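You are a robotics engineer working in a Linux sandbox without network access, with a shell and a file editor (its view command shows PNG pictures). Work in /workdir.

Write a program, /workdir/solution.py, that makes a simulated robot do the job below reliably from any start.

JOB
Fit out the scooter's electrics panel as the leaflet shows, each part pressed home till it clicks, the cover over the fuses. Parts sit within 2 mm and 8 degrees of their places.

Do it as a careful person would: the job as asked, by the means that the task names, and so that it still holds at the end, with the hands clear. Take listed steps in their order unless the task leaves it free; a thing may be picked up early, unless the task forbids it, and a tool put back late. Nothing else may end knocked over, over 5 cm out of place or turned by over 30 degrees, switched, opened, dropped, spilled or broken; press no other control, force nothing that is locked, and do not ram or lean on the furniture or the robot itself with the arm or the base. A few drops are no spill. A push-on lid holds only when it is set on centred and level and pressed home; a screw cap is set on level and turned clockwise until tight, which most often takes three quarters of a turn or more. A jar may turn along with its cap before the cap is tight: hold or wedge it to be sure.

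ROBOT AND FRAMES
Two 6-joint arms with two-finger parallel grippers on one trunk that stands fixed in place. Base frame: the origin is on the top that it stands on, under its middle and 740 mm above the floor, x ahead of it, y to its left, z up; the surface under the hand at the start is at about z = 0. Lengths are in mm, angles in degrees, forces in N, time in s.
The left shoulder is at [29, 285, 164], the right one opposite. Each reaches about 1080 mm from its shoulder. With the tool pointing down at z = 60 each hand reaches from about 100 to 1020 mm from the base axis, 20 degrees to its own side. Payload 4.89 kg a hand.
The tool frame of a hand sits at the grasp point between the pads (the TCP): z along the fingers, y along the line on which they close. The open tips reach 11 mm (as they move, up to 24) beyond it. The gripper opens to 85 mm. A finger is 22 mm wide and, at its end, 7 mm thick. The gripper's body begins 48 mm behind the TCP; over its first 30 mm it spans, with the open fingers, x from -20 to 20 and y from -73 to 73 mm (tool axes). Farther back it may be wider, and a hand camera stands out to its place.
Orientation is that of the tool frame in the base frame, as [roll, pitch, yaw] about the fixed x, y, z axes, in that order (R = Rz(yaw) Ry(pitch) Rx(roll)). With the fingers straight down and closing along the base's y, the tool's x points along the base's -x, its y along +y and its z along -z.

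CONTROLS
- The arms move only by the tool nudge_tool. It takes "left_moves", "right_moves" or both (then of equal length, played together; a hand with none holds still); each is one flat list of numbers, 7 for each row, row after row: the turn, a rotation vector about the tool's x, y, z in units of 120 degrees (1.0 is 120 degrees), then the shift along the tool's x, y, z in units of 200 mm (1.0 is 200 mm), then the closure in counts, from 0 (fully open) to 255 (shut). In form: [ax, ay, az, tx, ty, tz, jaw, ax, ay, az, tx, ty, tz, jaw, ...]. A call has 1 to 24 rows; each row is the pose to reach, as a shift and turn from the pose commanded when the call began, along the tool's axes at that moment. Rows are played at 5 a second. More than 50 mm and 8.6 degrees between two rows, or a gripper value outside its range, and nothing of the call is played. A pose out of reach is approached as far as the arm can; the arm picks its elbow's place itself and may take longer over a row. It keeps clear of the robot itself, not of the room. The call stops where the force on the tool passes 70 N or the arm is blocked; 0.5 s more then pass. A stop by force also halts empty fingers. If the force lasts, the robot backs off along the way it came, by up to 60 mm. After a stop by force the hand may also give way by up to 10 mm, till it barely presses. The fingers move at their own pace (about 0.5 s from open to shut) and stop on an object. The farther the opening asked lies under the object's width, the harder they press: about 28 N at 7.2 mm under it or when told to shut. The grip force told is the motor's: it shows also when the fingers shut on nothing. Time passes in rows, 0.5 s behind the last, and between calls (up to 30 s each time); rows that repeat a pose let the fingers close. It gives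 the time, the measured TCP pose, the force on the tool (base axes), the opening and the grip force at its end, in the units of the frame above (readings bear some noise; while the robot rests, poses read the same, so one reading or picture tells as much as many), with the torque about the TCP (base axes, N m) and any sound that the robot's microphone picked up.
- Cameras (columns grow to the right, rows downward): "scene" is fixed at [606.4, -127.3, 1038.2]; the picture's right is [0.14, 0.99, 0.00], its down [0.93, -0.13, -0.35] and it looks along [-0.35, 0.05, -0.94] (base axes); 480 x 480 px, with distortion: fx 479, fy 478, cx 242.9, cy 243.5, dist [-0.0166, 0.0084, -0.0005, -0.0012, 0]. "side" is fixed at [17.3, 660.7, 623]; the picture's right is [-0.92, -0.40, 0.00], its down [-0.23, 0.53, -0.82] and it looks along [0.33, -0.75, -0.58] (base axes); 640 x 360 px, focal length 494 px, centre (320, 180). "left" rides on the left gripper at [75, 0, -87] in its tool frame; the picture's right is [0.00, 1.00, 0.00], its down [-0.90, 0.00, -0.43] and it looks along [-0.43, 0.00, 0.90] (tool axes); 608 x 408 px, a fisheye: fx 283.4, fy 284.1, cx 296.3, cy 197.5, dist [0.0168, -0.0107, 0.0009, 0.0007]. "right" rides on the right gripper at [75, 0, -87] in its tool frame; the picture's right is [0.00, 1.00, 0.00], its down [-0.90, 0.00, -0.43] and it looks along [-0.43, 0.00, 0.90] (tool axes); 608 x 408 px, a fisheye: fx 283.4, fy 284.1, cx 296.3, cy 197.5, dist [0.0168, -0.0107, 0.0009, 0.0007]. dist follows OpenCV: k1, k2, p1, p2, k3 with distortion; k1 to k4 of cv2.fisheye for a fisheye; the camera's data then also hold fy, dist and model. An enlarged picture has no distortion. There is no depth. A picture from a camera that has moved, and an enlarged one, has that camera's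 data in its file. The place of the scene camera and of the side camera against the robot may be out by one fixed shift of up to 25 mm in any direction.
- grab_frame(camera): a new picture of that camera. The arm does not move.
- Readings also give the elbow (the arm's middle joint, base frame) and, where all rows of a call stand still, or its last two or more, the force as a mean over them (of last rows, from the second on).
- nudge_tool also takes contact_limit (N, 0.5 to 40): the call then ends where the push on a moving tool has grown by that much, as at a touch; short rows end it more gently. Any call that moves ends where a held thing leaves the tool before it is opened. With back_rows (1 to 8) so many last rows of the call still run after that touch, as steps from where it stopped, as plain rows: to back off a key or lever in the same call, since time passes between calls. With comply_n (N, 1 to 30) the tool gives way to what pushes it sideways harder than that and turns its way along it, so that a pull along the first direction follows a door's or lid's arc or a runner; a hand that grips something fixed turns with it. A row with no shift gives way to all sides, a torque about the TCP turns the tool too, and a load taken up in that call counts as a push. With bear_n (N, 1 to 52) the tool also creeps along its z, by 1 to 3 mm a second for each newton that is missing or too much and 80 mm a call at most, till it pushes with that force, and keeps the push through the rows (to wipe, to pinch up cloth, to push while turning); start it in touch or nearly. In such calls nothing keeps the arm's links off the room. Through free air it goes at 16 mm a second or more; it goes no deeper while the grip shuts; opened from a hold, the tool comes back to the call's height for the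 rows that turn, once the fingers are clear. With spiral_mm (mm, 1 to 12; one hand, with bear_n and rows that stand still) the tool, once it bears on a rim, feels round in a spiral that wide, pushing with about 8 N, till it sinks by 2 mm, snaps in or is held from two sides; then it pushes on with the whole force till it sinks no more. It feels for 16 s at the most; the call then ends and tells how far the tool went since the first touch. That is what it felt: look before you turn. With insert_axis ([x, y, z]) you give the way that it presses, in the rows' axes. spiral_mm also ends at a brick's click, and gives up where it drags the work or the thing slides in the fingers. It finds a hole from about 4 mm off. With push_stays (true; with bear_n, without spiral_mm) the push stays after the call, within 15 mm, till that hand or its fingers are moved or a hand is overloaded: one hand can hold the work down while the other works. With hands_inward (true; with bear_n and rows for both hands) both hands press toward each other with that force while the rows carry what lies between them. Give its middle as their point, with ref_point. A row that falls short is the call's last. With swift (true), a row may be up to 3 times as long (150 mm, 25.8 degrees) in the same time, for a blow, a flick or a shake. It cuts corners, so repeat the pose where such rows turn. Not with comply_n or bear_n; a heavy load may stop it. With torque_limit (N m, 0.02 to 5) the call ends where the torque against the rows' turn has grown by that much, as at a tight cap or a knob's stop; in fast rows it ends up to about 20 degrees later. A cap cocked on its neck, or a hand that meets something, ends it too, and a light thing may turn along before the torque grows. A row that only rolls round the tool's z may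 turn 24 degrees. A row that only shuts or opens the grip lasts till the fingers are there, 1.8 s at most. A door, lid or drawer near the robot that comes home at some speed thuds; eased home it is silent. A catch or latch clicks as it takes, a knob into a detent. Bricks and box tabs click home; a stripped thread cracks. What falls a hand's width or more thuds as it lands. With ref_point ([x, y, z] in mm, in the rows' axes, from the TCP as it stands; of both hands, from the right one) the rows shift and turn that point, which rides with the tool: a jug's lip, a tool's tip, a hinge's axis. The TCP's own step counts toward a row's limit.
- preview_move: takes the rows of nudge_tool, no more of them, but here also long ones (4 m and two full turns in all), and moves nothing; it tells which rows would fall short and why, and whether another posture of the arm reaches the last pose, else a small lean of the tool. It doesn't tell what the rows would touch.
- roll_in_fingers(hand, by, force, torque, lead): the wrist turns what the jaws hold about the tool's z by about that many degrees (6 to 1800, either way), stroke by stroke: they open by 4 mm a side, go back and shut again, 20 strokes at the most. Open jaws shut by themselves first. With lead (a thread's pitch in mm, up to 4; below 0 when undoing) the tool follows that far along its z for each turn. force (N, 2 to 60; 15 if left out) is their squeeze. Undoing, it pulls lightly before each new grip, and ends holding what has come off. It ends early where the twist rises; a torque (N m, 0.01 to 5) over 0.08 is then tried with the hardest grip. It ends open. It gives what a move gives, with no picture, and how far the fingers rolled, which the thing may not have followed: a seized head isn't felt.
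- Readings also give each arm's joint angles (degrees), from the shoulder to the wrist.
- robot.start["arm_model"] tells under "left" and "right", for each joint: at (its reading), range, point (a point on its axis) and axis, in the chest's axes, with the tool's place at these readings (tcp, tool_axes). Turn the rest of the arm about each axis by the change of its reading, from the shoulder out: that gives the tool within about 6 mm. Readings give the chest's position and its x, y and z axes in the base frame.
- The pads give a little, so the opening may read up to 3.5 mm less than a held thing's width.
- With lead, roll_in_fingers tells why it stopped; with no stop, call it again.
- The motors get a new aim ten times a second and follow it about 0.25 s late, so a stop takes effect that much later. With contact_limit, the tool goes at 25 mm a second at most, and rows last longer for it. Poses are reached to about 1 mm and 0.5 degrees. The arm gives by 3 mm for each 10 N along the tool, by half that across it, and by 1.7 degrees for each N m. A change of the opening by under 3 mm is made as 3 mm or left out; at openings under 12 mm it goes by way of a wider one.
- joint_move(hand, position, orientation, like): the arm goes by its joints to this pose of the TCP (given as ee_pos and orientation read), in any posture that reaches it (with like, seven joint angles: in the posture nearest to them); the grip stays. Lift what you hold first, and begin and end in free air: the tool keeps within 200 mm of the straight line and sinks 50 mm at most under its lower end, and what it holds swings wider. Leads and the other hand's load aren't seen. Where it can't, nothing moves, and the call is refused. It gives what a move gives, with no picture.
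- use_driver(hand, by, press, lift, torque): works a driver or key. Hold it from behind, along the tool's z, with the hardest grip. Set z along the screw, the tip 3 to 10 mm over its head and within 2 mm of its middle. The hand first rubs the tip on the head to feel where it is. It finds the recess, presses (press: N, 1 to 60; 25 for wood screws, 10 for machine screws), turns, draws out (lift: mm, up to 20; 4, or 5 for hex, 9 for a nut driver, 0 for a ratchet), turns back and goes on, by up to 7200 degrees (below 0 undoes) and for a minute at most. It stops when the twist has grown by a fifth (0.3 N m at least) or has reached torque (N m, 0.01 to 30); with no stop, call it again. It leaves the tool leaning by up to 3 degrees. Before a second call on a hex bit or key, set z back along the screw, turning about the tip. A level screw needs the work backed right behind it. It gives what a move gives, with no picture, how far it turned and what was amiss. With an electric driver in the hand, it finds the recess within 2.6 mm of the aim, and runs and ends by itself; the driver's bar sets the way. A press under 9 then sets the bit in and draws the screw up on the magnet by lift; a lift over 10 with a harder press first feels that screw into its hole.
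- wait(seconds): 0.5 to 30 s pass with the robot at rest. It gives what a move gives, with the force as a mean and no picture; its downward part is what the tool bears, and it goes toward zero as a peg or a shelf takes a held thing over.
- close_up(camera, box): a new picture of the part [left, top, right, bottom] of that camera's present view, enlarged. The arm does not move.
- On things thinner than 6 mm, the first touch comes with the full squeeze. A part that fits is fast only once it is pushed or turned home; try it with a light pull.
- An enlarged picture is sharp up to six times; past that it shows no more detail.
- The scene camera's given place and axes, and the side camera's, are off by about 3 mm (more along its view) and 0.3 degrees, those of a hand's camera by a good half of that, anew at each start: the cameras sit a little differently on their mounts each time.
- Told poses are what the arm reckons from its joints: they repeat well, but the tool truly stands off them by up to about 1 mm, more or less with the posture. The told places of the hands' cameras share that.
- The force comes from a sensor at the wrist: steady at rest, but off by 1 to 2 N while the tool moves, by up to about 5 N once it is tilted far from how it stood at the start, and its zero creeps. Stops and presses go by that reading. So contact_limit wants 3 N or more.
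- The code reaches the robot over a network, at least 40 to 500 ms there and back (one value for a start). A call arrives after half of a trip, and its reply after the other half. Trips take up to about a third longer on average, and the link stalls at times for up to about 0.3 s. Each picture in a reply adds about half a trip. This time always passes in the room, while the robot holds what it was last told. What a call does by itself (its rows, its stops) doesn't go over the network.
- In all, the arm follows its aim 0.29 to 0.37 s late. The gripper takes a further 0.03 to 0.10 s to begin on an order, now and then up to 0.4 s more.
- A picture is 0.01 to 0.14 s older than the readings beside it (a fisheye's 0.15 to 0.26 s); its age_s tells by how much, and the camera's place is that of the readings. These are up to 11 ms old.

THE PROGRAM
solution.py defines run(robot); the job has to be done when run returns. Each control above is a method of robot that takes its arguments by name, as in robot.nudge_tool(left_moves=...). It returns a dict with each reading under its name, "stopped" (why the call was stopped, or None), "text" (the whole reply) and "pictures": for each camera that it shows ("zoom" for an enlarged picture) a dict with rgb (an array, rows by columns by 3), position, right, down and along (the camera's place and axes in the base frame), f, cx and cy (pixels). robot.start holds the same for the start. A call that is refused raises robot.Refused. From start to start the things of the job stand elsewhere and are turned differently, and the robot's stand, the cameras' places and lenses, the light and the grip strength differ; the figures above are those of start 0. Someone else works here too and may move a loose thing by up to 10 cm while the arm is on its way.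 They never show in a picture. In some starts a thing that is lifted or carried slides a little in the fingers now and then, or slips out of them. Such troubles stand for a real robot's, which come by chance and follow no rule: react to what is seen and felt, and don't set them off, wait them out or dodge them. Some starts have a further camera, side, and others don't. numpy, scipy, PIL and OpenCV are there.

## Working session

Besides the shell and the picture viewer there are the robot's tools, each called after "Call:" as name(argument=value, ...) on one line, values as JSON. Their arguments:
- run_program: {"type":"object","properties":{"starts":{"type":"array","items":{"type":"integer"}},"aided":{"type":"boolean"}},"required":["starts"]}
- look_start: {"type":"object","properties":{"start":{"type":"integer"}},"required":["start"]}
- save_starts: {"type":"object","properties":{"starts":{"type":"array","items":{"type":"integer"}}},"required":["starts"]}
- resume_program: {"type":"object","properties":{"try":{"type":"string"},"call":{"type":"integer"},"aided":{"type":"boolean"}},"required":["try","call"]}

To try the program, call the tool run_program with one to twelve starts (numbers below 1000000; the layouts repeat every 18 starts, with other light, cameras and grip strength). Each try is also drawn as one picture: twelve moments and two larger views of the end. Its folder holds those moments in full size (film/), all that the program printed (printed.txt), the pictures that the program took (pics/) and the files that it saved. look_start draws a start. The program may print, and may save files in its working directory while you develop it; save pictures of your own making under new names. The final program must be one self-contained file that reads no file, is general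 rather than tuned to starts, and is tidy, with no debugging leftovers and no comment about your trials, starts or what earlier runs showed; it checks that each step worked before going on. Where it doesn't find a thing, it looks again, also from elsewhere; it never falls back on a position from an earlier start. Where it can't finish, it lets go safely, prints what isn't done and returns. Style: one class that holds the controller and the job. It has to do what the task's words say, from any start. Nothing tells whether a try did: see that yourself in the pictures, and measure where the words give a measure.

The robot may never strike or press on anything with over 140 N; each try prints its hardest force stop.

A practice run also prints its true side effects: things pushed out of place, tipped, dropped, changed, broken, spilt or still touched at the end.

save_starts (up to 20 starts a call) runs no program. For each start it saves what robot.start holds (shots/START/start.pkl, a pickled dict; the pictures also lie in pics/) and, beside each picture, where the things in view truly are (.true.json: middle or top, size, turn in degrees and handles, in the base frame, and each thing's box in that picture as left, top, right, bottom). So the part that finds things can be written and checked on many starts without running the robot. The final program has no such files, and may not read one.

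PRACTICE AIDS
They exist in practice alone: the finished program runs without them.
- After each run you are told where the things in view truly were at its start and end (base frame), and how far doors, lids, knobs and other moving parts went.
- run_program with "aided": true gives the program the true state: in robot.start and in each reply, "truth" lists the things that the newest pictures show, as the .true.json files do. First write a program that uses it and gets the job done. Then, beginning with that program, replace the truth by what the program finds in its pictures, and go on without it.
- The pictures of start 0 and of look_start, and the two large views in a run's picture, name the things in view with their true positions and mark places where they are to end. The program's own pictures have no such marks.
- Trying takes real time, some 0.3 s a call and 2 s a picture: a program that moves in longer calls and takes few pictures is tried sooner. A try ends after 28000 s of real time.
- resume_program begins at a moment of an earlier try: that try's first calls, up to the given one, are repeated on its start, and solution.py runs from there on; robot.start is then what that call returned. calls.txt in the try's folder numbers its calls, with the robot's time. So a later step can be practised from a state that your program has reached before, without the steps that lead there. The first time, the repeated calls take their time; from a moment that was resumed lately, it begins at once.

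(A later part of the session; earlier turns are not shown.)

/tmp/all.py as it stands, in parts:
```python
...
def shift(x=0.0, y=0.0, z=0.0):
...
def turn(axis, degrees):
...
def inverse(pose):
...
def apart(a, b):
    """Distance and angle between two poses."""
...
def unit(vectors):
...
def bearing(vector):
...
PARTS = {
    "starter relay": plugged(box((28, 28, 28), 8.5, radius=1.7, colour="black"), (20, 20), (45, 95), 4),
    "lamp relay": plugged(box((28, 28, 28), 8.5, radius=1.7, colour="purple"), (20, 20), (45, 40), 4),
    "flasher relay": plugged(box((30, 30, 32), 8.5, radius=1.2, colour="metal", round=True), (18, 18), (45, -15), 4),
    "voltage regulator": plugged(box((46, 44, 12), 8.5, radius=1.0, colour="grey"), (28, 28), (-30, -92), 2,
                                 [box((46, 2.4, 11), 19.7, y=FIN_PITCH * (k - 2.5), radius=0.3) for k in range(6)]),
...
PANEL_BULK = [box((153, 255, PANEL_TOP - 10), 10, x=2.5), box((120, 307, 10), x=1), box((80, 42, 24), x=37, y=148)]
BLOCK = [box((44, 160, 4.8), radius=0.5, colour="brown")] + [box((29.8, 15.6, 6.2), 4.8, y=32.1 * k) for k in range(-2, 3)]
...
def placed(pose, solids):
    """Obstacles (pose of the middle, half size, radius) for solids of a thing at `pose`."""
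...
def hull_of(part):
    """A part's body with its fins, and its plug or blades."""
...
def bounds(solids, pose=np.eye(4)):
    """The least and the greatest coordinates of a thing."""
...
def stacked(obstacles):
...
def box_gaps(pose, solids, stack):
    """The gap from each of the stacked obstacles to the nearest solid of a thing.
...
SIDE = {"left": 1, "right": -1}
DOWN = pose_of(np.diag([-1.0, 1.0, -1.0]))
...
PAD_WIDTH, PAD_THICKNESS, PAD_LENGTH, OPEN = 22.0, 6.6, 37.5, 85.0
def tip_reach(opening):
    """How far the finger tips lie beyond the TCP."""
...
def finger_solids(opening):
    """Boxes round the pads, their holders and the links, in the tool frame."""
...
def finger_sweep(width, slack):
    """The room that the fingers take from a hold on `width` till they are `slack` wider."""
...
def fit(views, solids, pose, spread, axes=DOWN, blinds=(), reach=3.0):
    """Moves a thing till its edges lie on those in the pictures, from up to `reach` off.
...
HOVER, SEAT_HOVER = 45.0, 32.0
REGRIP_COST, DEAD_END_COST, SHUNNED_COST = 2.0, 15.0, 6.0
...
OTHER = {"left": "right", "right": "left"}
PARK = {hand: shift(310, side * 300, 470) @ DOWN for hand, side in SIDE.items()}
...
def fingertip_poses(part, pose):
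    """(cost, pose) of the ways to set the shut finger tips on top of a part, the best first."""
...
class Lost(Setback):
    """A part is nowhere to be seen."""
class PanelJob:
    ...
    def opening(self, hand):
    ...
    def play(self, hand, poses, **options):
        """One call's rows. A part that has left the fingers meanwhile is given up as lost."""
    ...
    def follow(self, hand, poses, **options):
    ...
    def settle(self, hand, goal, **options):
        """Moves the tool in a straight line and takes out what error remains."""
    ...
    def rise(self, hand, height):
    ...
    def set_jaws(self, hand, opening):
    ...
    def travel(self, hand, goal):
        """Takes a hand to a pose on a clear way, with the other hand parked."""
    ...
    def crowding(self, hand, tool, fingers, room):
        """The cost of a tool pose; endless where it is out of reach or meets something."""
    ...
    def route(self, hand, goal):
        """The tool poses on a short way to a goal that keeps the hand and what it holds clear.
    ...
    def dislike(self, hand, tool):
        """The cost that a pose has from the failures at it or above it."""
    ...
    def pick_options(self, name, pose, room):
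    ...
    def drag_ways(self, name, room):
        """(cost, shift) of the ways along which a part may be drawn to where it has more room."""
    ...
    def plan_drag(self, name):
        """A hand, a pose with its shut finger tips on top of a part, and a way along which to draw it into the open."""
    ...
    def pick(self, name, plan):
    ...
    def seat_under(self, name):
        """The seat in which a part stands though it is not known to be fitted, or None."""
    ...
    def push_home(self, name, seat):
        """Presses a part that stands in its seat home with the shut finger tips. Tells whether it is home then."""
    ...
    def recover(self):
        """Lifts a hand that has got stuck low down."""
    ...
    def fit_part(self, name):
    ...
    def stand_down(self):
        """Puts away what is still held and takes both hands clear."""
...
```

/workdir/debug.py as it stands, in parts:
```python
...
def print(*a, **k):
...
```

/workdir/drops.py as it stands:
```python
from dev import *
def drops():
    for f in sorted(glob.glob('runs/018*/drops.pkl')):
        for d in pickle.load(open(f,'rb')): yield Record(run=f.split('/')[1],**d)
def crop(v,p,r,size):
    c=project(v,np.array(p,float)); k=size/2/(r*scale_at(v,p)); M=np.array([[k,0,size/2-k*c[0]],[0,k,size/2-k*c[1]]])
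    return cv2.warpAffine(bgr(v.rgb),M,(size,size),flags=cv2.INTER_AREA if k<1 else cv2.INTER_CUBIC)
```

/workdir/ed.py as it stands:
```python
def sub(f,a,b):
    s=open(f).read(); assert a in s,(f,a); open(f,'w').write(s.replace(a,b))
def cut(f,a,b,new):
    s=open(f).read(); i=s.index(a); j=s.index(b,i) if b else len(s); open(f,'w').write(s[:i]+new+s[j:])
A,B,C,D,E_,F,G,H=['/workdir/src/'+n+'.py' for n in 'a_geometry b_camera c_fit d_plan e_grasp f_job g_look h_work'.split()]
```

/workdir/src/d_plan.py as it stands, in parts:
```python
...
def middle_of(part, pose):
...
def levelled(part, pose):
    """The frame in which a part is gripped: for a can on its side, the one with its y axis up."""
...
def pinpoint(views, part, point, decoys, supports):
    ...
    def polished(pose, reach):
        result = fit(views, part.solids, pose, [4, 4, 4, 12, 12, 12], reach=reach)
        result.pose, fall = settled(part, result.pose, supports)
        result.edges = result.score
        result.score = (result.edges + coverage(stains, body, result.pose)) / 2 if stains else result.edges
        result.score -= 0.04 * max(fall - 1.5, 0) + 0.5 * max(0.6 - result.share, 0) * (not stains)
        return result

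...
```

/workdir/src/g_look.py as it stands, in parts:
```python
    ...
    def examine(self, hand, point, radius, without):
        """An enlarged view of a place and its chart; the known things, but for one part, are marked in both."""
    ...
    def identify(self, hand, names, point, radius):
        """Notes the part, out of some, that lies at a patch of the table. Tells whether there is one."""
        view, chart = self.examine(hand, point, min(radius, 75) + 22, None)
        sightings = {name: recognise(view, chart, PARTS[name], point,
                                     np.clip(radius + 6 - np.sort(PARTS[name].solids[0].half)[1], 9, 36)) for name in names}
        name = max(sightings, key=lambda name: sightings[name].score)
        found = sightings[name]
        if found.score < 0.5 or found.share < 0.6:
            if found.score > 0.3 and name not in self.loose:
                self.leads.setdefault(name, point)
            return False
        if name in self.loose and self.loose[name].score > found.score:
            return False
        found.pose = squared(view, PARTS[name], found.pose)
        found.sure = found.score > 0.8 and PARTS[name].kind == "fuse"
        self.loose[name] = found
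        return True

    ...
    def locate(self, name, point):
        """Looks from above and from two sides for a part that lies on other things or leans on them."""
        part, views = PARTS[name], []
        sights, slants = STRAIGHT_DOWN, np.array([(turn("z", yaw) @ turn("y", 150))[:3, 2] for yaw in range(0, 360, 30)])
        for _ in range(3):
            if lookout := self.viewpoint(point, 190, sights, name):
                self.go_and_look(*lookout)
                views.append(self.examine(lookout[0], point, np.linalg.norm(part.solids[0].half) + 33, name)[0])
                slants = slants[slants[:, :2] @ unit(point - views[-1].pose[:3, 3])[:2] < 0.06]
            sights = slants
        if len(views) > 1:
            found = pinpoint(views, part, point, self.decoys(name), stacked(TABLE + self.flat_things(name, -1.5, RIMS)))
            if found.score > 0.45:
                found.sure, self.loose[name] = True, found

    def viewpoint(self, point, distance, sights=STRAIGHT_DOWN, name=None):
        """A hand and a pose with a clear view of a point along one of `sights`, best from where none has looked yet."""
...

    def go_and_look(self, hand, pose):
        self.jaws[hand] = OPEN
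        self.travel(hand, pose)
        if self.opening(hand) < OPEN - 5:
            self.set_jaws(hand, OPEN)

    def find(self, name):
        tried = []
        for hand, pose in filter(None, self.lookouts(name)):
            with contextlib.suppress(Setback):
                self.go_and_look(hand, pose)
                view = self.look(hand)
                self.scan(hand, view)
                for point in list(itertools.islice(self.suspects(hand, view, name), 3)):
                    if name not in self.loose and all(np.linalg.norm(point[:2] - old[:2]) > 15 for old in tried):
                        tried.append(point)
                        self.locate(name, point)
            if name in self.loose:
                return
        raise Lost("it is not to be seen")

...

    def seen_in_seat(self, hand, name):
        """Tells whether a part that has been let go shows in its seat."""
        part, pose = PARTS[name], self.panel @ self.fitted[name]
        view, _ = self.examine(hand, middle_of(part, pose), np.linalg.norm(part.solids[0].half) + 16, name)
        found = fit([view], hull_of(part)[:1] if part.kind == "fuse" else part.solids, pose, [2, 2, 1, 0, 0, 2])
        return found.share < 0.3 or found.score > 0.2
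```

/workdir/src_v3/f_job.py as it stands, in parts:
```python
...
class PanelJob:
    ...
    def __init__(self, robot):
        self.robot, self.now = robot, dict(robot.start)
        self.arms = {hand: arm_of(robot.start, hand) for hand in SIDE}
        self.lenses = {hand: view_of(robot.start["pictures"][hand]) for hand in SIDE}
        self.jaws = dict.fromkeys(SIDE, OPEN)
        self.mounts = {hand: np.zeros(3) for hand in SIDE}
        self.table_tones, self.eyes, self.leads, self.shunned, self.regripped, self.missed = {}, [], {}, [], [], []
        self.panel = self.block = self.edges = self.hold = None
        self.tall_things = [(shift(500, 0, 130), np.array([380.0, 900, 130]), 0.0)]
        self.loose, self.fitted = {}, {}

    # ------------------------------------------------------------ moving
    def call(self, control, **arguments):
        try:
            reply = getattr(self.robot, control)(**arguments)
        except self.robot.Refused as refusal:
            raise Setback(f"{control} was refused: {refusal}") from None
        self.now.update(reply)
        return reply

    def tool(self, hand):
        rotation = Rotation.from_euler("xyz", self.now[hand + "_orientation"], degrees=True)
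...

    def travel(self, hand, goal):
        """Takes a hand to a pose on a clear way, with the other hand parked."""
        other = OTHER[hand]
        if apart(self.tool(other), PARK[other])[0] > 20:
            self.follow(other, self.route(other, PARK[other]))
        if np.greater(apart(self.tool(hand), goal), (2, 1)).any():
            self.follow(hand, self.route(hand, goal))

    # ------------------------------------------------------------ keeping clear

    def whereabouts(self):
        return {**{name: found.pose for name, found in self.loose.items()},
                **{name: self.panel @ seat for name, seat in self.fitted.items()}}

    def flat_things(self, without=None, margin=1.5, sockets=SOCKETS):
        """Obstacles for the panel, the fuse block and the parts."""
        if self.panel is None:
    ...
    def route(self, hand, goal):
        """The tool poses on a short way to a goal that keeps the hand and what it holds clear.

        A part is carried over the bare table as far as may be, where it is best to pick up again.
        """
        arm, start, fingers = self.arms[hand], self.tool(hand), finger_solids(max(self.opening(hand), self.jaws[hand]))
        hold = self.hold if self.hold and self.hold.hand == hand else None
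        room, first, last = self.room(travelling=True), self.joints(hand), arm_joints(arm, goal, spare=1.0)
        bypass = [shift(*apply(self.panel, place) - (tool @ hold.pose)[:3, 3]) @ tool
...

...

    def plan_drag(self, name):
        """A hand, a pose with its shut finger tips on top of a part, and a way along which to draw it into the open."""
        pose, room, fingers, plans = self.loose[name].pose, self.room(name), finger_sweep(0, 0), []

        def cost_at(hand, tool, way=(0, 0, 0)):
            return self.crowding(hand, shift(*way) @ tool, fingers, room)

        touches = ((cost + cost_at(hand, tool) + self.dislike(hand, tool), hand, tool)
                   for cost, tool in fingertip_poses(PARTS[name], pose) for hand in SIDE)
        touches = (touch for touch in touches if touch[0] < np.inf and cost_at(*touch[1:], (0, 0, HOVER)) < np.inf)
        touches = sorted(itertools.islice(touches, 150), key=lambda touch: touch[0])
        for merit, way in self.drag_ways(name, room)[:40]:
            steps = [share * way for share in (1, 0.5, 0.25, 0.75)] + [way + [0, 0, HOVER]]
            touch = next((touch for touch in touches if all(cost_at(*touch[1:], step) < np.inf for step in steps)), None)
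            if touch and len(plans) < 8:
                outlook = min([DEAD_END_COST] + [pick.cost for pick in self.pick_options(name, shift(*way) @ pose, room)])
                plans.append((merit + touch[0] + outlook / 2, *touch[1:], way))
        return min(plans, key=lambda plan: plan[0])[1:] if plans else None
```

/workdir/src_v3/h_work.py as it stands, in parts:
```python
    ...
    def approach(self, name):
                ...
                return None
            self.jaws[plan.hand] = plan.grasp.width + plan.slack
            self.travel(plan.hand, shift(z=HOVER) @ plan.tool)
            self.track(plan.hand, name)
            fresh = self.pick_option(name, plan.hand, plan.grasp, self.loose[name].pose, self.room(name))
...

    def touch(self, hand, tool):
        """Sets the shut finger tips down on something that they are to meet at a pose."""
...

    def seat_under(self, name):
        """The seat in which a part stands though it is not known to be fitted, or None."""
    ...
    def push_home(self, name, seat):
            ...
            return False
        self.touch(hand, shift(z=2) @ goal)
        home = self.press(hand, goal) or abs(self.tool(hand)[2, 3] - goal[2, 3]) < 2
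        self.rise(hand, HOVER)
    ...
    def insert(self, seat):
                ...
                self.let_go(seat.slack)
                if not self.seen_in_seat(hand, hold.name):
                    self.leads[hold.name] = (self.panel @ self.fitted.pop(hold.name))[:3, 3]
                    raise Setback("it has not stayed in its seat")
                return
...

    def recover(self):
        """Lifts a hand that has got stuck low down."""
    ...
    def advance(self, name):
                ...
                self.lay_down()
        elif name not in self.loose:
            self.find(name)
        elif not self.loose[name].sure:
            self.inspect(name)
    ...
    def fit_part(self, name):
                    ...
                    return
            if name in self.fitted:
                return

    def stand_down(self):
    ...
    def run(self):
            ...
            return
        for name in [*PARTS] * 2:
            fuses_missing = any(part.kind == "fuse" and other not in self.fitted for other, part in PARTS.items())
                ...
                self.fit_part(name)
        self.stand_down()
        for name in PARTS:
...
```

```bash
cd /workdir && grep -h "DRAG\|drag plan" runs/01[5689]*/log.txt | cut -c1-160 | head -60; cat t24.py; cat dev.py; cat t41.py
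```

```text
[196 305] DRAG green fuse [192.74 -366.14 2.6]
[387 638] DRAG blue fuse [99.68 -8.9 2.6]
[163 338] DRAG voltage regulator [295.02 32.73 -0.]
[163 338] drag plan ('left', 'tilt', 0, 'way', ([-57.96, 15.53, 0.]))
[166 353] DRAG voltage regulator [295.02 32.73 -0.]
[166 353] drag plan ('right', 'tilt', 0, 'way', ([-57.96, 15.53, 0.]))
[170 370] DRAG voltage regulator [295.02 32.73 -0.]
[170 370] drag plan ('left', 'tilt', 0, 'way', ([-57.96, 15.53, 0.]))
[174 388] DRAG voltage regulator [295.02 32.73 -0.]
[174 388] drag plan ('right', 'tilt', 0, 'way', ([-57.96, 15.53, 0.]))
[178 407] DRAG voltage regulator [295.02 32.73 -0.]
[178 407] drag plan ('left', 'tilt', 0, 'way', ([-57.96, 15.53, 0.]))
[182 424] DRAG voltage regulator [295.02 32.73 -0.]
[182 424] drag plan ('right', 'tilt', 0, 'way', ([-57.96, 15.53, 0.]))
[186 443] DRAG voltage regulator [295.02 32.73 -0.]
[186 443] drag plan ('left', 'tilt', 0, 'way', ([-57.96, 15.53, 0.]))
[190 460] DRAG voltage regulator [295.02 32.73 -0.]
[190 460] drag plan ('right', 'tilt', 0, 'way', ([-57.96, 15.53, 0.]))
[194 480] DRAG voltage regulator [295.02 32.73 -0.]
[194 480] drag plan ('left', 'tilt', 0, 'way', ([-57.96, 15.53, 0.]))
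[198 500] DRAG voltage regulator [295.02 32.73 -0.]
[198 500] drag plan ('right', 'tilt', 0, 'way', ([-57.96, 15.53, 0.]))
[202 518] DRAG voltage regulator [295.02 32.73 -0.]
[202 518] drag plan ('left', 'tilt', 0, 'way', ([-57.96, 15.53, 0.]))
[206 537] DRAG voltage regulator [295.02 32.73 -0.]
[206 537] drag plan ('right', 'tilt', 0, 'way', ([-57.96, 15.53, 0.]))
[210 556] DRAG voltage regulator [295.02 32.73 -0.]
[210 556] drag plan ('left', 'tilt', 0, 'way', ([-57.96, 15.53, 0.]))
[214 575] DRAG voltage regulator [295.02 32.73 -0.]
[214 575] drag plan ('right', 'tilt', 0, 'way', ([-57.96, 15.53, 0.]))
[218 595] DRAG voltage regulator [295.02 32.73 -0.]
[218 595] drag plan ('left', 'tilt', 0, 'way', ([-57.96, 15.53, 0.]))
[222 613] DRAG voltage regulator [295.02 32.73 -0.]
[222 613] drag plan ('right', 'tilt', 0, 'way', ([-57.96, 15.53, 0.]))
[226 632] DRAG voltage regulator [295.02 32.73 -0.]
[226 632] drag plan ('left', 'tilt', 0, 'way', ([-57.96, 15.53, 0.]))
[230 650] DRAG voltage regulator [295.02 32.73 -0.]
[230 650] drag plan ('right', 'tilt', 0, 'way', ([-57.96, 15.53, 0.]))
[234 670] DRAG voltage regulator [295.02 32.73 -0.]
[234 670] drag plan ('right', 'tilt', 0, 'way', ([-57.96, 15.53, 0.]))
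[237 682] DRAG voltage regulator [295.02 32.73 -0.]
[237 682] drag plan ('right', 'tilt', 0, 'way', ([-57.96, 15.53, 0.]))
[240 694] DRAG voltage regulator [295.02 32.73 -0.]
[240 694] drag plan ('left', 'tilt', 0, 'way', ([-57.96, 15.53, 0.]))
[246 718] DRAG voltage regulator [295.02 32.73 -0.]
[246 718] drag plan ('right', 'tilt', 0, 'way', ([-57.96, 15.53, 0.]))
[252 743] DRAG voltage regulator [295.02 32.73 -0.]
[252 743] drag plan ('left', 'tilt', 0, 'way', ([-57.96, 15.53, 0.]))
[258 767] DRAG voltage regulator [295.02 32.73 -0.]
[258 767] drag plan ('right', 'tilt', 0, 'way', ([-57.96, 15.53, 0.]))
[264 792] DRAG voltage regulator [295.02 32.73 -0.]
[264 792] drag plan ('left', 'tilt', 0, 'way', ([-57.96, 15.53, 0.]))
[270 817] DRAG voltage regulator [295.02 32.73 -0.]
[270 817] drag plan ('right', 'tilt', 0, 'way', ([-57.96, 15.53, 0.]))
[276 841] DRAG voltage regulator [295.02 32.73 -0.]
[276 841] drag plan ('left', 'tilt', 0, 'way', ([-57.96, 15.53, 0.]))
[282 865] DRAG voltage regulator [295.02 32.73 -0.]
[282 865] drag plan ('right', 'tilt', 0, 'way', ([-57.96, 15.53, 0.]))
[288 890] DRAG voltage regulator [295.02 32.73 -0.]
[288 890] drag plan ('left', 'tilt', 0, 'way', ([-57.96, 15.53, 0.]))
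from drops import *
k=int(sys.argv[1])
print(len(grasps_of('red fuse')))
for i,d in enumerate(drops()):
    if i%2!=k: continue
    J=job(d.run,d.state); r=pickle.load(open('/tmp/pin%d.pkl'%i,'rb')); J.loose[d.name]=r; t0=time.process_time()
    p=J.plan_pick(d.name); t1=time.process_time()
    if p: print(i,d.name[:3],apply(inverse(J.panel),r.pose[:3,3]).round(),p.hand,p.direct,'w',p.grasp.width,'tilt %.0f'%np.degrees(np.arccos(-p.tool[2,2])),'slack',p.slack,'gcost %.1f cost %.1f total %.1f'%(p.grasp.cost,p.cost,p.total),'%.0fs'%(t1-t0),flush=True)
    else:
        q=J.plan_drag(d.name); print(i,d.name[:3],apply(inverse(J.panel),r.pose[:3,3]).round(),'NO PICK',q and (q[0],q[2]),'%.0fs'%(time.process_time()-t1),flush=True)
import pickle,glob,time,sys,json
open('/tmp/all.py','w').write(''.join(open(f).read() for f in sorted(glob.glob('/workdir/src/[a-h]_*.py')))); exec(compile(open('/tmp/all.py').read(),'/tmp/all.py','exec'))
from mont import mont
np.set_printoptions(precision=2,suppress=True,linewidth=170)
def shots(path): return pickle.load(open(path+'/shots.pkl','rb'))
def bgr(a): return np.ascontiguousarray(a[...,::-1])
def old_blinds(tool,opening):
    return placed(tool,finger_solids(opening)+[box((40,130,45),-93),box((75,75,60),-150)])
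def prep(v):
    if not hasattr(v,'blinds'): v.blinds=hand_blinds(v.tool,v.opening)
    return v
def draw(v,solids,pose,blinds=(),im=None,col=(0,255,0),crop=None,size=300):
    im=bgr(v.rgb).copy() if im is None else im
    e=outline(v,solids,pose,blinds)
    if crop:
        c=project(v,apply(pose,solids[0].centre)); r=crop*scale_at(v,pose[:3,3]); k=size/2/r
        M=np.array([[k,0,size/2-k*c[0]],[0,k,size/2-k*c[1]]]); im=cv2.warpAffine(im,M,(size,size),flags=cv2.INTER_CUBIC); px=e.pixels*k+M[:,2]
    else: px=e.pixels
    for p,w in zip(px,e.weights): cv2.circle(im,tuple(np.round(p*16).astype(int)),14,col if w>.9 else (255,255,0),-1,cv2.LINE_AA,4)
    return im
RUNS={int(p.split('start')[1]):p for p in glob.glob('/workdir/runs/00[67]_start*')}
def vw(run,n):
    v=pickle.load(open('/workdir/runs/%s/v%03d.pkl'%(run,n),'rb')); v.rgb=cv2.imdecode(v.rgb,1); return v
def gam(im,g=0.6): return np.uint8(255*(im/255.)**g)
def job(run,n):
    J=PanelJob.__new__(PanelJob); vars(J).update(pickle.load(open('/workdir/runs/%s/s%03d.pkl'%(run,n),'rb'))); return J
from t39 import *
for i,(f,d) in enumerate(samples()):
    part=PARTS[d.name]
    if not d.truth or i%2!=int(sys.argv[1]): continue
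    if d.name=='yellow fuse' and '200' in f and i%6>1: continue
    c=np.array(d.truth[0]['centre'],float)
    t=time.process_time(); r=pinpoint(d.views,part,d.point,*d.args); lo,hi=bounds(part.solids)
    print(f[9:],d.name,'dist %.0f'%np.linalg.norm(c-d.point),'err',(apply(r.pose,(lo+hi)/2)-c).round(1),'tilt %.0f/%d'%(np.degrees(np.arccos(np.clip(r.pose[2,2],-1,1))),d.truth[0]['tilt']),'score %.2f share %.2f'%(r.score,r.share),'%.0fs'%(time.process_time()-t),flush=True)
```

```bash
cd /workdir && cat runs/021_start200/log.txt; grep -H "DRAG" runs/01[5689]*/log.txt | awk '{print $1,$4,$5,$6,$7,$8,$9}' | sed 's/log.txt:\[[0-9]*//' | uniq -c | head -40; cat drops.py t39.py t22.py; cat fake.py
```

```text
[[ -0.3  -1.   -0.  298.4]
 [ -1.    0.3  -0.  156.5]
 [  0.    0.   -1.   63. ]
 [  0.    0.    0.    1. ]]
yaw 90 press 3 12 0 z 53.3 F [1.2, -1.0, 4.7] way [-1.5 30.   0. ] tool [-1.7 30.3 -0.1] fuse (array([ 0., 18.,  0.]), 90) stop 
yaw 90 press 3.8 12 0 z 53.3 F [0.8, 0.8, 0.9] way [-1.5 30.   0. ] tool [-1.  24.7 -0.2] fuse (array([ 1., 15.,  0.]), 90) stop stopped in row 14 (left hand): the force on the tool passed its limit at 70 N (t
yaw 90 press 3 4 0 z 53.2 F [-1.9, -1.3, 6.2] way [ -2. -30.   0.] tool [ -1.5 -18.5  -0.1] fuse (array([ 2., -8.,  0.]), 90) stop stopped in row 6 (left hand): the force on the tool changed by as much as was as
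yaw 90 press 3 22 0 z 53.4 F [-0.5, -1.3, 10.4] way [-3. 30.  0.] tool [-3.  29.1 -0.5] fuse (array([-1., 17.,  0.]), 90) stop 
yaw 90 press 3 12 25 z 55.4 F [-0.2, -2.2, 4.4] way [ -2.5 -30.    0. ] tool [  0.1 -13.   -0.1] fuse (array([ 3., -9.,  0.]), 90) stop stopped in row 10 (left hand): the force on the tool changed by as much as was a
yaw 90 press 3 12 -25 z 56.0 F [-0.2, -0.4, -0.9] way [ -4. -30.   0.] tool [ -4.5 -30.2  -3.1] fuse (array([ -1., -13.,   0.]), 90) stop 
yaw 45 press 3 12 0 z 56.7 F [0.1, -0.3, -0.5] way [-3.5 30.   0. ] tool [-3.2 30.1 -3.6] fuse (array([0., 1., 0.]), 90) stop 
yaw 0 press 3 12 0 z 57.0 F [0.6, -0.3, -0.5] way [-3.5 30.   0. ] tool [-3.5 30.2 -3. ] fuse (array([0., 0., 0.]), 90) stop 
yaw 0 press 3 12 0 z 57.0 F [0.7, -0.2, -0.7] way [-3.5 30.   0. ] tool [-3.  29.9 -3.1] fuse (array([0., 0., 0.]), 90) stop 
yaw 0 press 3.8 12 0 z 57.0 F [0.5, -0.7, -0.7] way [-3.5 30.   0. ] tool [-3.7 29.6 -3.4] fuse (array([0., 0., 0.]), 90) stop 
yaw 0 press 2 12 0 z 57.1 F [0.2, 0.1, -0.7] way [-3.5 30.   0. ] tool [-3.6 30.3 -2. ] fuse (array([0., 0., 0.]), 90) stop 
yaw 0 push 0 12 0 z 57.0 F [0.1, 0.2, -0.9] way [-3.5 35.   0. ] tool [-4.1 34.7  1.4] fuse (array([0., 0., 0.]), 90) stop 
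yaw 0 push 0 12 0 z 57.1 F [0.3, -0.1, -0.3] way [-3.5 35.   0. ] tool [-3.2 35.6  1.4] fuse (array([0., 0., 0.]), 90) stop 
yaw 90 push 0 12 0 z 50.9 F [0.6, 0.1, -0.3] way [-3.5 35.   0. ] tool [-3.8 34.9  0.8] fuse (array([-2., 32.,  0.]), 90) stop 
      1 runs/015_start107/ green fuse [192.74 -366.14 2.6] 
      1 runs/016_start111/ blue fuse [99.68 -8.9 2.6] 
     40 runs/019_start200/ voltage regulator [295.02 32.73 -0.] 
      1 runs/019_start200/ yellow fuse [298.36 169.56 27.3] 
      1 runs/019_start200/ yellow fuse [298.76 172.65 27.23] 
      1 runs/019_start200/ yellow fuse [299.22 174.14 27.32] 
      1 runs/019_start200/ yellow fuse [299.06 178.85 27.36] 
      1 runs/019_start200/ yellow fuse [298.92 182.2 27.23] 
      1 runs/019_start200/ yellow fuse [297.47 189.59 27.29] 
      1 runs/019_start200/ yellow fuse [298.66 193.78 27.38] 
      1 runs/019_start200/ yellow fuse [298.31 197.7 27.25] 
      1 runs/019_start200/ yellow fuse [298.87 199.92 27.22] 
      1 runs/019_start200/ yellow fuse [298.38 205.29 27.24] 
      1 runs/019_start200/ yellow fuse [298.42 215.77 27.35] 
      1 runs/019_start200/ yellow fuse [297.69 224. 27.32] 
      1 runs/019_start200/ yellow fuse [297.48 231.52 27.29] 
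      1 runs/019_start200/ yellow fuse [296.65 239.49 27.39] 
      1 runs/019_start200/ blue fuse [327.22 167.93 44.29] 
      1 runs/019_start200/ blue fuse [329.32 168.06 44.2] 
      1 runs/019_start200/ blue fuse [336.81 167.71 44.3] 
     45 runs/019_start200/ voltage regulator [295.02 32.73 -0.] 
      1 runs/019_start201/ green fuse [505.28 -7.75 2.6] 
      1 runs/019_start201/ blue fuse [100.48 -6.6 2.6] 
      1 runs/019_start208/ red fuse [321.04 90.4 34.24] 
      1 runs/019_start210/ green fuse [283.94 41.81 8.73] 
      1 runs/019_start210/ green fuse [257.65 66.56 2.6] 
      1 runs/019_start210/ orange fuse [330.46 109.59 44.3] 
      1 runs/019_start210/ orange fuse [298.86 99.86 34.3] 
      1 runs/019_start210/ orange fuse [292.7 103.55 27.22] 
      1 runs/019_start210/ orange fuse [291.82 103.65 27.21] 
      1 runs/019_start210/ orange fuse [291.29 111.55 27.39] 
      1 runs/019_start214/ orange fuse [279.75 243.51 2.6] 
from dev import *
def drops():
    for f in sorted(glob.glob('runs/018*/drops.pkl')):
        for d in pickle.load(open(f,'rb')): yield Record(run=f.split('/')[1],**d)
def crop(v,p,r,size):
    c=project(v,np.array(p,float)); k=size/2/(r*scale_at(v,p)); M=np.array([[k,0,size/2-k*c[0]],[0,k,size/2-k*c[1]]])
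    return cv2.warpAffine(bgr(v.rgb),M,(size,size),flags=cv2.INTER_AREA if k<1 else cv2.INTER_CUBIC)
from dev import *
def samples():
    for f in sorted(glob.glob('runs/0[12]*/p[0-9]*.pkl')):
        if 'poses' in f: continue
        d=pickle.load(open(f,'rb'))
        for v in d['views']: v.rgb=cv2.imdecode(v.rgb,1)
        yield f[5:-4],Record(**d)
if __name__=='__main__':
  ims=[]
  for f,d in samples():
    part=PARTS[d.name]
    if part.solids[0].colour in HUES or not d.truth: continue
    c=np.array(d.truth[0]['centre'],float); print(f,d.name,'asked',d.point.round(),'true',c,d.truth[0]['tilt'],'dist',(c-d.point).round(),len(d.views))
    if np.linalg.norm(c-d.point)<70:
        row=[]
        for v in d.views:
            im=cv2.resize(bgr(v.rgb),(260,260)); k=260/v.rgb.shape[1]
            cv2.circle(im,tuple(np.int32(project(v,d.point)*k)),3,(0,0,255),-1); cv2.circle(im,tuple(np.int32(project(v,c)*k)),3,(0,255,0),-1); row.append(im)
        while len(row)<3: row.append(row[0]*0)
        im=np.hstack(row); cv2.putText(im,f[9:],(3,15),0,0.5,(0,255,255),1); ims.append(im)
  while len(ims)%2: ims.append(ims[0]*0)
  cv2.imwrite('/tmp/m.png',gam(np.vstack([np.hstack(ims[i:i+2]) for i in range(0,len(ims),2)]),0.7))
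from drops import *
k=int(sys.argv[1]); sel=[int(a) for a in sys.argv[2].split(',')]
def supports(J,name): return stacked(TABLE+J.flat_things(name,-1.5,RIMS))
def old(J,name):
    S=TABLE+widened(placed(J.panel,PANEL_BULK[1:]+PANEL[:1]+SOCKETS)+placed(J.block,BLOCK),-1.5)
    for n,p in J.whereabouts().items():
        if n!=name: S+=widened(placed(p,hull_of(PARTS[n])),-1.5) if n in J.fitted else placed(p,hull_of(PARTS[n]))
    return stacked(S)
if __name__=='__main__':
  for i,d in enumerate(drops()):
    if i%2!=k: continue
    J=job(d.run,d.state); part=PARTS[d.name]; c=np.array(d.truth['centre']); t0=time.process_time()
    V=[vw(d.run,d.views[j]) for j in sel]; others=[t for t in J.flat_things(d.name) if np.linalg.norm(t[0][:2,3]-c[:2])<150+np.linalg.norm(t[1])]
    for v in V: v.blinds+=grown(others,-3); v.table=J.table_tones[v.hand]
    col=part.solids[0].colour
    r=pinpoint(V,part,c+np.random.default_rng(i).normal(0,6,3),placed(J.panel,[l for l in LABELS if l.colour==col]),supports(J,d.name))
    lo,hi=bounds(part.solids,r.pose); mid=apply(r.pose,[0,0,9.75])
    print(i,d.name[:3],apply(inverse(J.panel),c).round(),'score %.2f edges %.2f share %.2f'%(r.score,r.edges,r.share),'err',(mid-c).round(1),'tilt %.0f/%s'%(np.degrees(np.arccos(r.pose[2,2])),d.truth['tilt']),'low %.1f/%s'%(lo[2],d.truth['foot_top_z'][0]),'%.0fs'%(time.process_time()-t0),flush=True)
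    pickle.dump(r,open('/tmp/pin%d.pkl'%i,'wb'))
    cv2.imwrite('/tmp/pin%02d.png'%i,np.hstack([draw(v,part.solids,r.pose,crop=22,size=130) for v in V]))
from dev import *
PO={**pickle.load(open('poses_0.pkl','rb')),**pickle.load(open('poses_9.pkl','rb'))}
def tilt(T): return np.degrees(np.arccos(min(1,-T[2,2])))
class Fake(PanelJob):
    """kinematics only; perception is the truth"""
    def __init__(s,k,seed=None):
        st=pickle.load(open('shots/%d/start.pkl'%k,'rb')); super().__init__(Record(start=st)); P=PO[k]; s.out=[]; s.rows=0
        s.panel=P['panel']; s.block=P['block']; s.tall_things=leaflet_obstacles(P['leaflet']); s.edges=[s.panel[0,3]+418,s.panel[1,3]+655,645-s.panel[1,3]]
        s.true={n:P[n] for n in PARTS}
        if seed is not None:
            rng=np.random.default_rng(seed)
            for n,part in PARTS.items():
                s.loose={m:Record(pose=p) for m,p in s.true.items()}; room=s.room(n)
                for _ in range(100):
                    S=[x for x in stances(part) if x.tallness<2.1]; c=s.true[n][:2,3]+rng.uniform(-70,70,2)
                    p=shift(*c)@turn('z',rng.uniform(0,360))@S[rng.integers(len(S))].pose
                    if c[0]>90 and min(box_gaps(p,hull_of(part),r)[1:].min() for r in room.values())>0: s.true[n]=p; break
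        s.loose={n:Record(pose=p,score=1,sure=False) for n,p in s.true.items()}
    def survey(s):
        for h in SIDE: s.travel(h,PARK[h]) if 0 else s.put(h,PARK[h])
    def put(s,h,T):
        j=arm_joints(s.arms[h],T,spare=0); assert j is not None
        s.now[h+'_ee_pos']=T[:3,3]; s.now[h+'_orientation']=Rotation.from_matrix(T[:3,:3]).as_euler('xyz',degrees=True); s.now[h+'_joint angles']=np.insert(j,2,0)
    def play(s,h,poses,**o):
        here=s.tool(h)
        for a,b in zip([here,*poses],poses): assert apart(a,b)[0]<50 and apart(a,b)[1]<8.6,apart(a,b)
        s.rows+=len(poses)+5; s.put(h,poses[-1]); s.now['stopped']=None
        s.now[h+'_opening']=s.jaws[h] if s.jaws[h] or not getattr(s,'w',0) else s.w
        return s.now
    def pick(s,n,plan):
        s.w=plan.grasp.width; s.out.append('%s%s%d%s'%(plan.hand[0],'' if plan.direct else '*',round(tilt(plan.tool)),'^v'[int(plan.tool[2,0]<-.01)])); super().pick(n,plan)
    def drag(s,n):
        p=s.plan_drag(n); s.out.append('DRAG' if p else 'NODRAG'); s.w=0; P=s.loose[n].pose; super().drag(n); s.loose[n]=Record(pose=shift(*p[2])@P,sure=False,score=1)
    def identify(s,h,names,point,r): s.loose[s.cur]=s.keep
    def inspect(s,n): s.cur=n; s.keep=s.loose[n]; super().inspect(n)
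    def track(s,h,n): pass
    def locate(s,n,p): pass
    def measure_hold(s): return True
    def measure_panel(s): return s.panel
    def press(s,h,g): s.put(h,g); s.out.append('>%d%s'%(round(tilt(g)),'^v'[int(g[2,0]<-.01)])); return True
    def seen_in_seat(s,h,n): return True
    def fit_part(s,n): s.out.append('|'+(n[:3] if n!='fuse cover' else 'cov')); super().fit_part(n)
if __name__=='__main__':
    _p=print; import builtins
    for a in sys.argv[1:]:
        k,*seed=map(int,a.split(':')); J=Fake(k,*seed); t0=time.time()
        builtins.print=lambda m: J.out.append('!'+m.split(': ')[-1][:24])
        J.run(); _p(a,'%.0fs sim%.0f'%(time.time()-t0,J.rows/5),' '.join(J.out).replace(' |','|').replace(' >','>'),flush=True)
```

```bash
cd /workdir && export OMP_NUM_THREADS=1 && python - <<'E'
from ed import *
sub(D,"result.score -= 0.04 * max(fall - 1.5, 0) + 0.5 * max(0.6 - result.share, 0) * (not stains)","result.score -= 0.04 * max(fall - 1.5, 0) + max(0.6 - result.share, 0) * (not stains)")
sub('t41.py',"'score %.2f share %.2f'%(r.score,r.share)","'score %.2f share %.2f low %.0f'%(r.score,r.share,bounds(part.solids,r.pose)[0][2])")
E
(python t41.py 0 > /tmp/t41_0.txt 2>&1 &) ; sleep 3; (python t41.py 1 > /tmp/t41_1.txt 2>&1 &) ; sleep 2; grep -h "SEAT" runs/01[5689]*/log.txt | awk '{k=$4" "$5; print k, $8, $10}' | python -c "
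import sys,collections,numpy as np
D=collections.defaultdict(list)
for l in sys.stdin:
    a=l.split(); D[a[0]+' '+a[1]].append((float(a[2]),float(a[3])))
for k,v in D.items():
    v=np.array(v); print(k,len(v),np.percentile(v[:,0],[0,5,25,50]).round(2),np.percentile(v[:,1],[0,5,50]).round(2))
"
```

```text
starter relay 28 [0.37 0.62 0.73 0.79] [0.81 0.81 0.84]
lamp relay 28 [0.68 0.75 0.82 0.88] [0.6  0.81 0.83]
flasher relay 27 [0.56 0.58 0.74 0.77] [0.76 0.77 0.82]
voltage regulator 25 [0.54 0.75 0.81 0.83] [1. 1. 1.]
ignition unit 27 [0.48 0.81 0.86 0.88] [0.84 0.85 1.  ]
diode pack 27 [0.55 0.61 0.74 0.77] [0.54 0.58 0.8 ]
green fuse 25 [0.45 0.5  0.76 0.87] [0.66 0.82 0.82]
yellow fuse 23 [0.64 0.72 0.78 0.84] [0.82 0.82 0.82]
blue fuse 19 [0.5  0.65 0.84 0.87] [0.82 0.82 0.82]
red fuse 17 [0.63 0.65 0.76 0.87] [0.82 0.82 0.82]
orange fuse 17 [0.58 0.6  0.73 0.81] [0.79 0.81 0.82]
fuse cover 16 [0.66 0.7  0.74 0.77] [0.88 0.9  1.  ]
```

```bash
cd /workdir && python - <<'E'
from ed import *
# 3. jaws change only where they have room
cut(F,"    def travel(self, hand, goal):","    # ------------------------------------------------------------ keeping clear",'''    def travel(self, hand, goal, opening=None):
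        """Takes a hand to a pose on a clear way, with the other hand parked.

        The jaws are first brought to `opening`, at a place where they have room for that.
        """
        other = OTHER[hand]
        if apart(self.tool(other), PARK[other])[0] > 20:
            self.follow(other, self.route(other, PARK[other]))
        if opening is not None and abs(opening - self.opening(hand)) > 1.5:
            widths, room = np.linspace(*sorted((opening, self.opening(hand))), 4), self.room()
            fingers = [solid for width in widths for solid in finger_solids(width)]
            places = (shift(z=height) @ self.tool(hand) for height in (0, 30, 60, 120))
            self.travel(hand, next((place for place in places
                                    if self.crowding(hand, shift(z=-8) @ place, fingers, room) < np.inf), PARK[hand]))
            self.set_jaws(hand, opening)
        if np.greater(apart(self.tool(hand), goal), (2, 1)).any():
            self.follow(hand, self.route(hand, goal))

''')
sub(F,"arm, start, fingers = self.arms[hand], self.tool(hand), finger_solids(max(self.opening(hand), self.jaws[hand]))","arm, start, fingers = self.arms[hand], self.tool(hand), finger_solids(self.opening(hand))")
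cut(G,"    def go_and_look(self, hand, pose):","    def find(self, name):","")
sub(G,"self.go_and_look(*lookout)","self.travel(*lookout, OPEN)")
sub(G,"self.go_and_look(hand, pose)","self.travel(hand, pose, OPEN)")
sub(H,"""            self.jaws[plan.hand] = plan.grasp.width + plan.slack
            self.travel(plan.hand, shift(z=HOVER) @ plan.tool)
""","""            self.travel(plan.hand, shift(z=HOVER) @ plan.tool, plan.grasp.width + plan.slack)
""")
# 4. a part that is heard to come out
sub(F,"""        self.now.update(reply)
        return reply
""","""        self.now.update(reply)
        self.popped |= "pop" in reply["text"]
        return reply
""")
sub(F,"        self.loose, self.fitted = {}, {}\n","        self.loose, self.fitted, self.popped = {}, {}, False\n")
cut(G,"    def seen_in_seat(self, hand, name):",None,'''    def seen_in_seat(self, hand, name, least):
        """Tells whether a part shows in its seat with a score of `least`, or else is out of sight."""
        part, pose = PARTS[name], self.panel @ self.fitted[name]
        view, _ = self.examine(hand, middle_of(part, pose), np.linalg.norm(part.solids[0].half) + 16, name)
        found = fit([view], hull_of(part)[:1] if part.kind == "fuse" else part.solids, pose, [2, 2, 1, 0, 0, 2])
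        return found.share < 0.3 or found.score > least
''')
sub(H,"""                if not self.seen_in_seat(hand, hold.name):
                    self.leads[hold.name] = (self.panel @ self.fitted.pop(hold.name))[:3, 3]
""","""                if not self.seen_in_seat(hand, hold.name, 0.2):
                    self.unseat(hold.name)
""")
# 5. pushing from the side
cut(H,"    def touch(self, hand, tool):","    def seat_under(self, name):",'''    def touch(self, hand, tool, beyond):
        """Lowers the shut finger tips to a pose and `beyond` it, till they meet something."""
        self.shunned.append((hand, tool))
        self.settle(hand, shift(z=9) @ tool, contact_limit=7)
        self.play(hand, [shift(z=height) @ tool for height in range(7, -beyond - 1, -1)], contact_limit=4)

    def drag(self, name):
        """Pushes or draws a part that the fingers cannot get round into the open."""
        plan = self.plan_drag(name)
        if plan is None:
            del self.loose[name]
            raise Lost("the fingers cannot get at it")
        hand = plan.hand
        self.travel(hand, shift(z=HOVER) @ plan.tool, 0)
        self.leads[name] = self.loose.pop(name).pose[:3, 3] + plan.way
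        self.missed.append(name)
        self.touch(hand, plan.tool, 5 if plan.on_top else 0)
        self.missed.pop()
        here = shift(z=-2.4 if plan.on_top else 1.3 * bool(self.now["stopped"])) @ self.tool(hand)
        shares = [0, *np.linspace(0, 1, 12), 1, 1 - 2 / np.linalg.norm(plan.stroke)]
        self.play(hand, [shift(*share * plan.stroke) @ here for share in shares], contact_limit=20)
        self.rise(hand, HOVER)

''')
sub(H,"""        self.touch(hand, shift(z=2) @ goal)
""","""        self.travel(hand, shift(z=HOVER) @ goal, 0)
        self.touch(hand, shift(z=2) @ goal, 5)
""")
cut(F,"    def plan_drag(self, name):",None,'''    def plan_drag(self, name):
        """The best way to move a part into the open with the shut finger tips: from behind it, or else on top of it."""
        part, pose, room, plans = PARTS[name], self.loose[name].pose, self.room(name), []

        def cost_at(hand, tool, way=(0, 0, 0)):
            return self.crowding(hand, shift(*way) @ tool, finger_sweep(0, 0), room)

        def within_reach(poses, on_top):
            touches = (Record(cost=cost + cost_at(hand, tool) + self.dislike(hand, tool), hand=hand, tool=tool,
                              on_top=on_top) for cost, tool in poses for hand in SIDE)
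            return itertools.islice((touch for touch in touches if touch.cost < np.inf
                                     and cost_at(touch.hand, touch.tool, (0, 0, HOVER)) < np.inf), 150)

        tops = list(within_reach([(cost + 3, tool) for cost, tool in fingertip_poses(part, pose)], True))
        for merit, way in self.drag_ways(name, room)[:40]:
            if len(plans) > 11:
                break
            touches = tops + list(within_reach(pushing_poses(part, pose, way), False))
            for touch in sorted(touches, key=lambda touch: touch.cost):
                stroke = way if touch.on_top else way + 3 * unit(way)
                steps = [share * stroke for share in (1, 0.5, 0.25, 0.75)] + [stroke + [0, 0, HOVER]]
                if all(cost_at(touch.hand, touch.tool, step) < np.inf for step in steps):
                    picks = self.pick_options(name, shift(*way) @ pose, room)
                    outlook = min([DEAD_END_COST] + [pick.cost for pick in picks])
                    plans.append(Record(**vars(touch), way=way, stroke=stroke, total=touch.cost + merit + outlook / 2))
                    break
        return min(plans, key=lambda plan: plan.total, default=None)
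''')
open(E_,'a').write('''

def pushing_poses(part, pose, way):
    """(cost, pose) of the ways to set the shut finger tips down behind a part that is to be pushed along a way."""
    frame, pose, found = turn("z", bearing(way)), levelled(part, pose), []
    (low, high), hull = bounds(hull_of(part), inverse(frame) @ pose), stacked(placed(pose, hull_of(part)))
    for yaw, aside, height in itertools.product(range(0, 360, 90), (0, -4, 4, -8, 8), (2, 4.5, 8, 12)):
        if low[2] + height < high[2] - 2.5:
            tools = (frame @ shift(low[0] - back, (low[1] + high[1]) / 2 + aside, low[2] + height - 0) @ turn("z", yaw)
                     @ DOWN @ shift(z=-tip_reach(0)) for back in itertools.count(4, 1.5))
            tool = next(tool for tool in tools if box_gaps(tool, finger_sweep(0, 0), hull).min() > 2)
            found.append((abs(aside) / 5 + height / 8, tool))
    return found
'''.replace("height - 0)","height)"))
# 6. nothing lies inside the panel or the block
sub(G,"""        if found.score < 0.5 or found.share < 0.6:
""","""        fixtures = stacked(placed(self.panel, PANEL_BULK) + placed(self.block, BLOCK))
        if found.score < 0.5 or found.share < 0.6 or box_gaps(found.pose, hull_of(PARTS[name]), fixtures).min() < -5:
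""")
cut(H,"    def recover(self):","    def recover(self):",'''    def unseat(self, name):
        """Notes that a fitted part has come out."""
        self.leads[name] = (self.panel @ self.fitted.pop(name))[:3, 3]

    def review(self):
        """Finds out which fitted part was heard to come out: by looking, or else by pressing each one home anew."""
        names = [name for name in self.fitted if PARTS[name].kind != "fuse" or "fuse cover" not in self.fitted]
        for name in names:
            if lookout := self.viewpoint(middle_of(PARTS[name], self.panel @ self.fitted[name]), 200, name=name):
                self.travel(*lookout, OPEN)
                if not self.seen_in_seat(lookout[0], name, 0.4):
                    self.unseat(name)
        for name in names * all(name in self.fitted for name in names):
            if not self.push_home(name, self.fitted[name]):
                self.unseat(name)

''')
cut(H,"        for name in [*PARTS] * 2:","        self.stand_down()",'''        failures = dict.fromkeys(PARTS, 0)
        for _ in range(3 * len(PARTS)):
            due = [name for name in PARTS if name not in self.fitted]
            if any(PARTS[name].kind == "fuse" for name in due):
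                due = [name for name in due if PARTS[name].kind != "cover"]
            name = min(due, key=failures.get, default=None)
            if name is None or failures[name] > 1:
                break
            self.fit_part(name)
            failures[name] += name not in self.fitted
            if self.popped and not self.hold:
                self.popped = False
                with contextlib.suppress(Setback):
                    self.review()
''')
E
cat /tmp/t41_*.txt
```

```text
200/p1027 fuse cover dist 3 err [-0.1  0.7  0.2] tilt 180/180 score 0.72 share 1.00 low 0 25s
```

```bash
cd /workdir && grep -H "pop" runs/0*/log.txt | cut -c1-200; grep -h "heard" runs/01[5689]*/log.txt | sed 's/.*\[//' | sort | uniq -c; python - <<'E'
from ed import *
sub(H,'''            if self.popped and not self.hold:
                self.popped = False
                with contextlib.suppress(Setback):
                    self.review()
''','')
sub(H,'''        elif name not in self.loose:
            self.find(name)
''','''        elif self.popped:
            self.review()
        elif name not in self.loose:
            self.find(name)
''')
sub(H,'''            if name in self.fitted:
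                return
''','''            if name in self.fitted and not self.popped:
                return
''')
sub(H,'''        names = [name for name in self.fitted if PARTS[name].kind != "fuse" or "fuse cover" not in self.fitted]
''','''        self.popped = False
        names = [name for name in self.fitted if PARTS[name].kind != "fuse" or "fuse cover" not in self.fitted]
''')
E
```

```text
runs/019_start200/log.txt:[854 2330]  reply None ['heard: pop', 'stops so far: 1, the hardest at 70 N']
runs/019_start208/log.txt:[537 1084]  reply None ['heard: pop']
      1 'heard: pop', 'stops so far: 1, the hardest at 70 N']
      1 'heard: pop']
      6 'heard: snap', 'stops so far: 1, the hardest at 70 N']
      2 'heard: snap', 'stops so far: 2, the hardest at 70 N']
    260 'heard: snap']
     16 'heard: thud']
      1 'heard: thud, thud']
     12 3.7, 67.1]', 'heard: snap']
```

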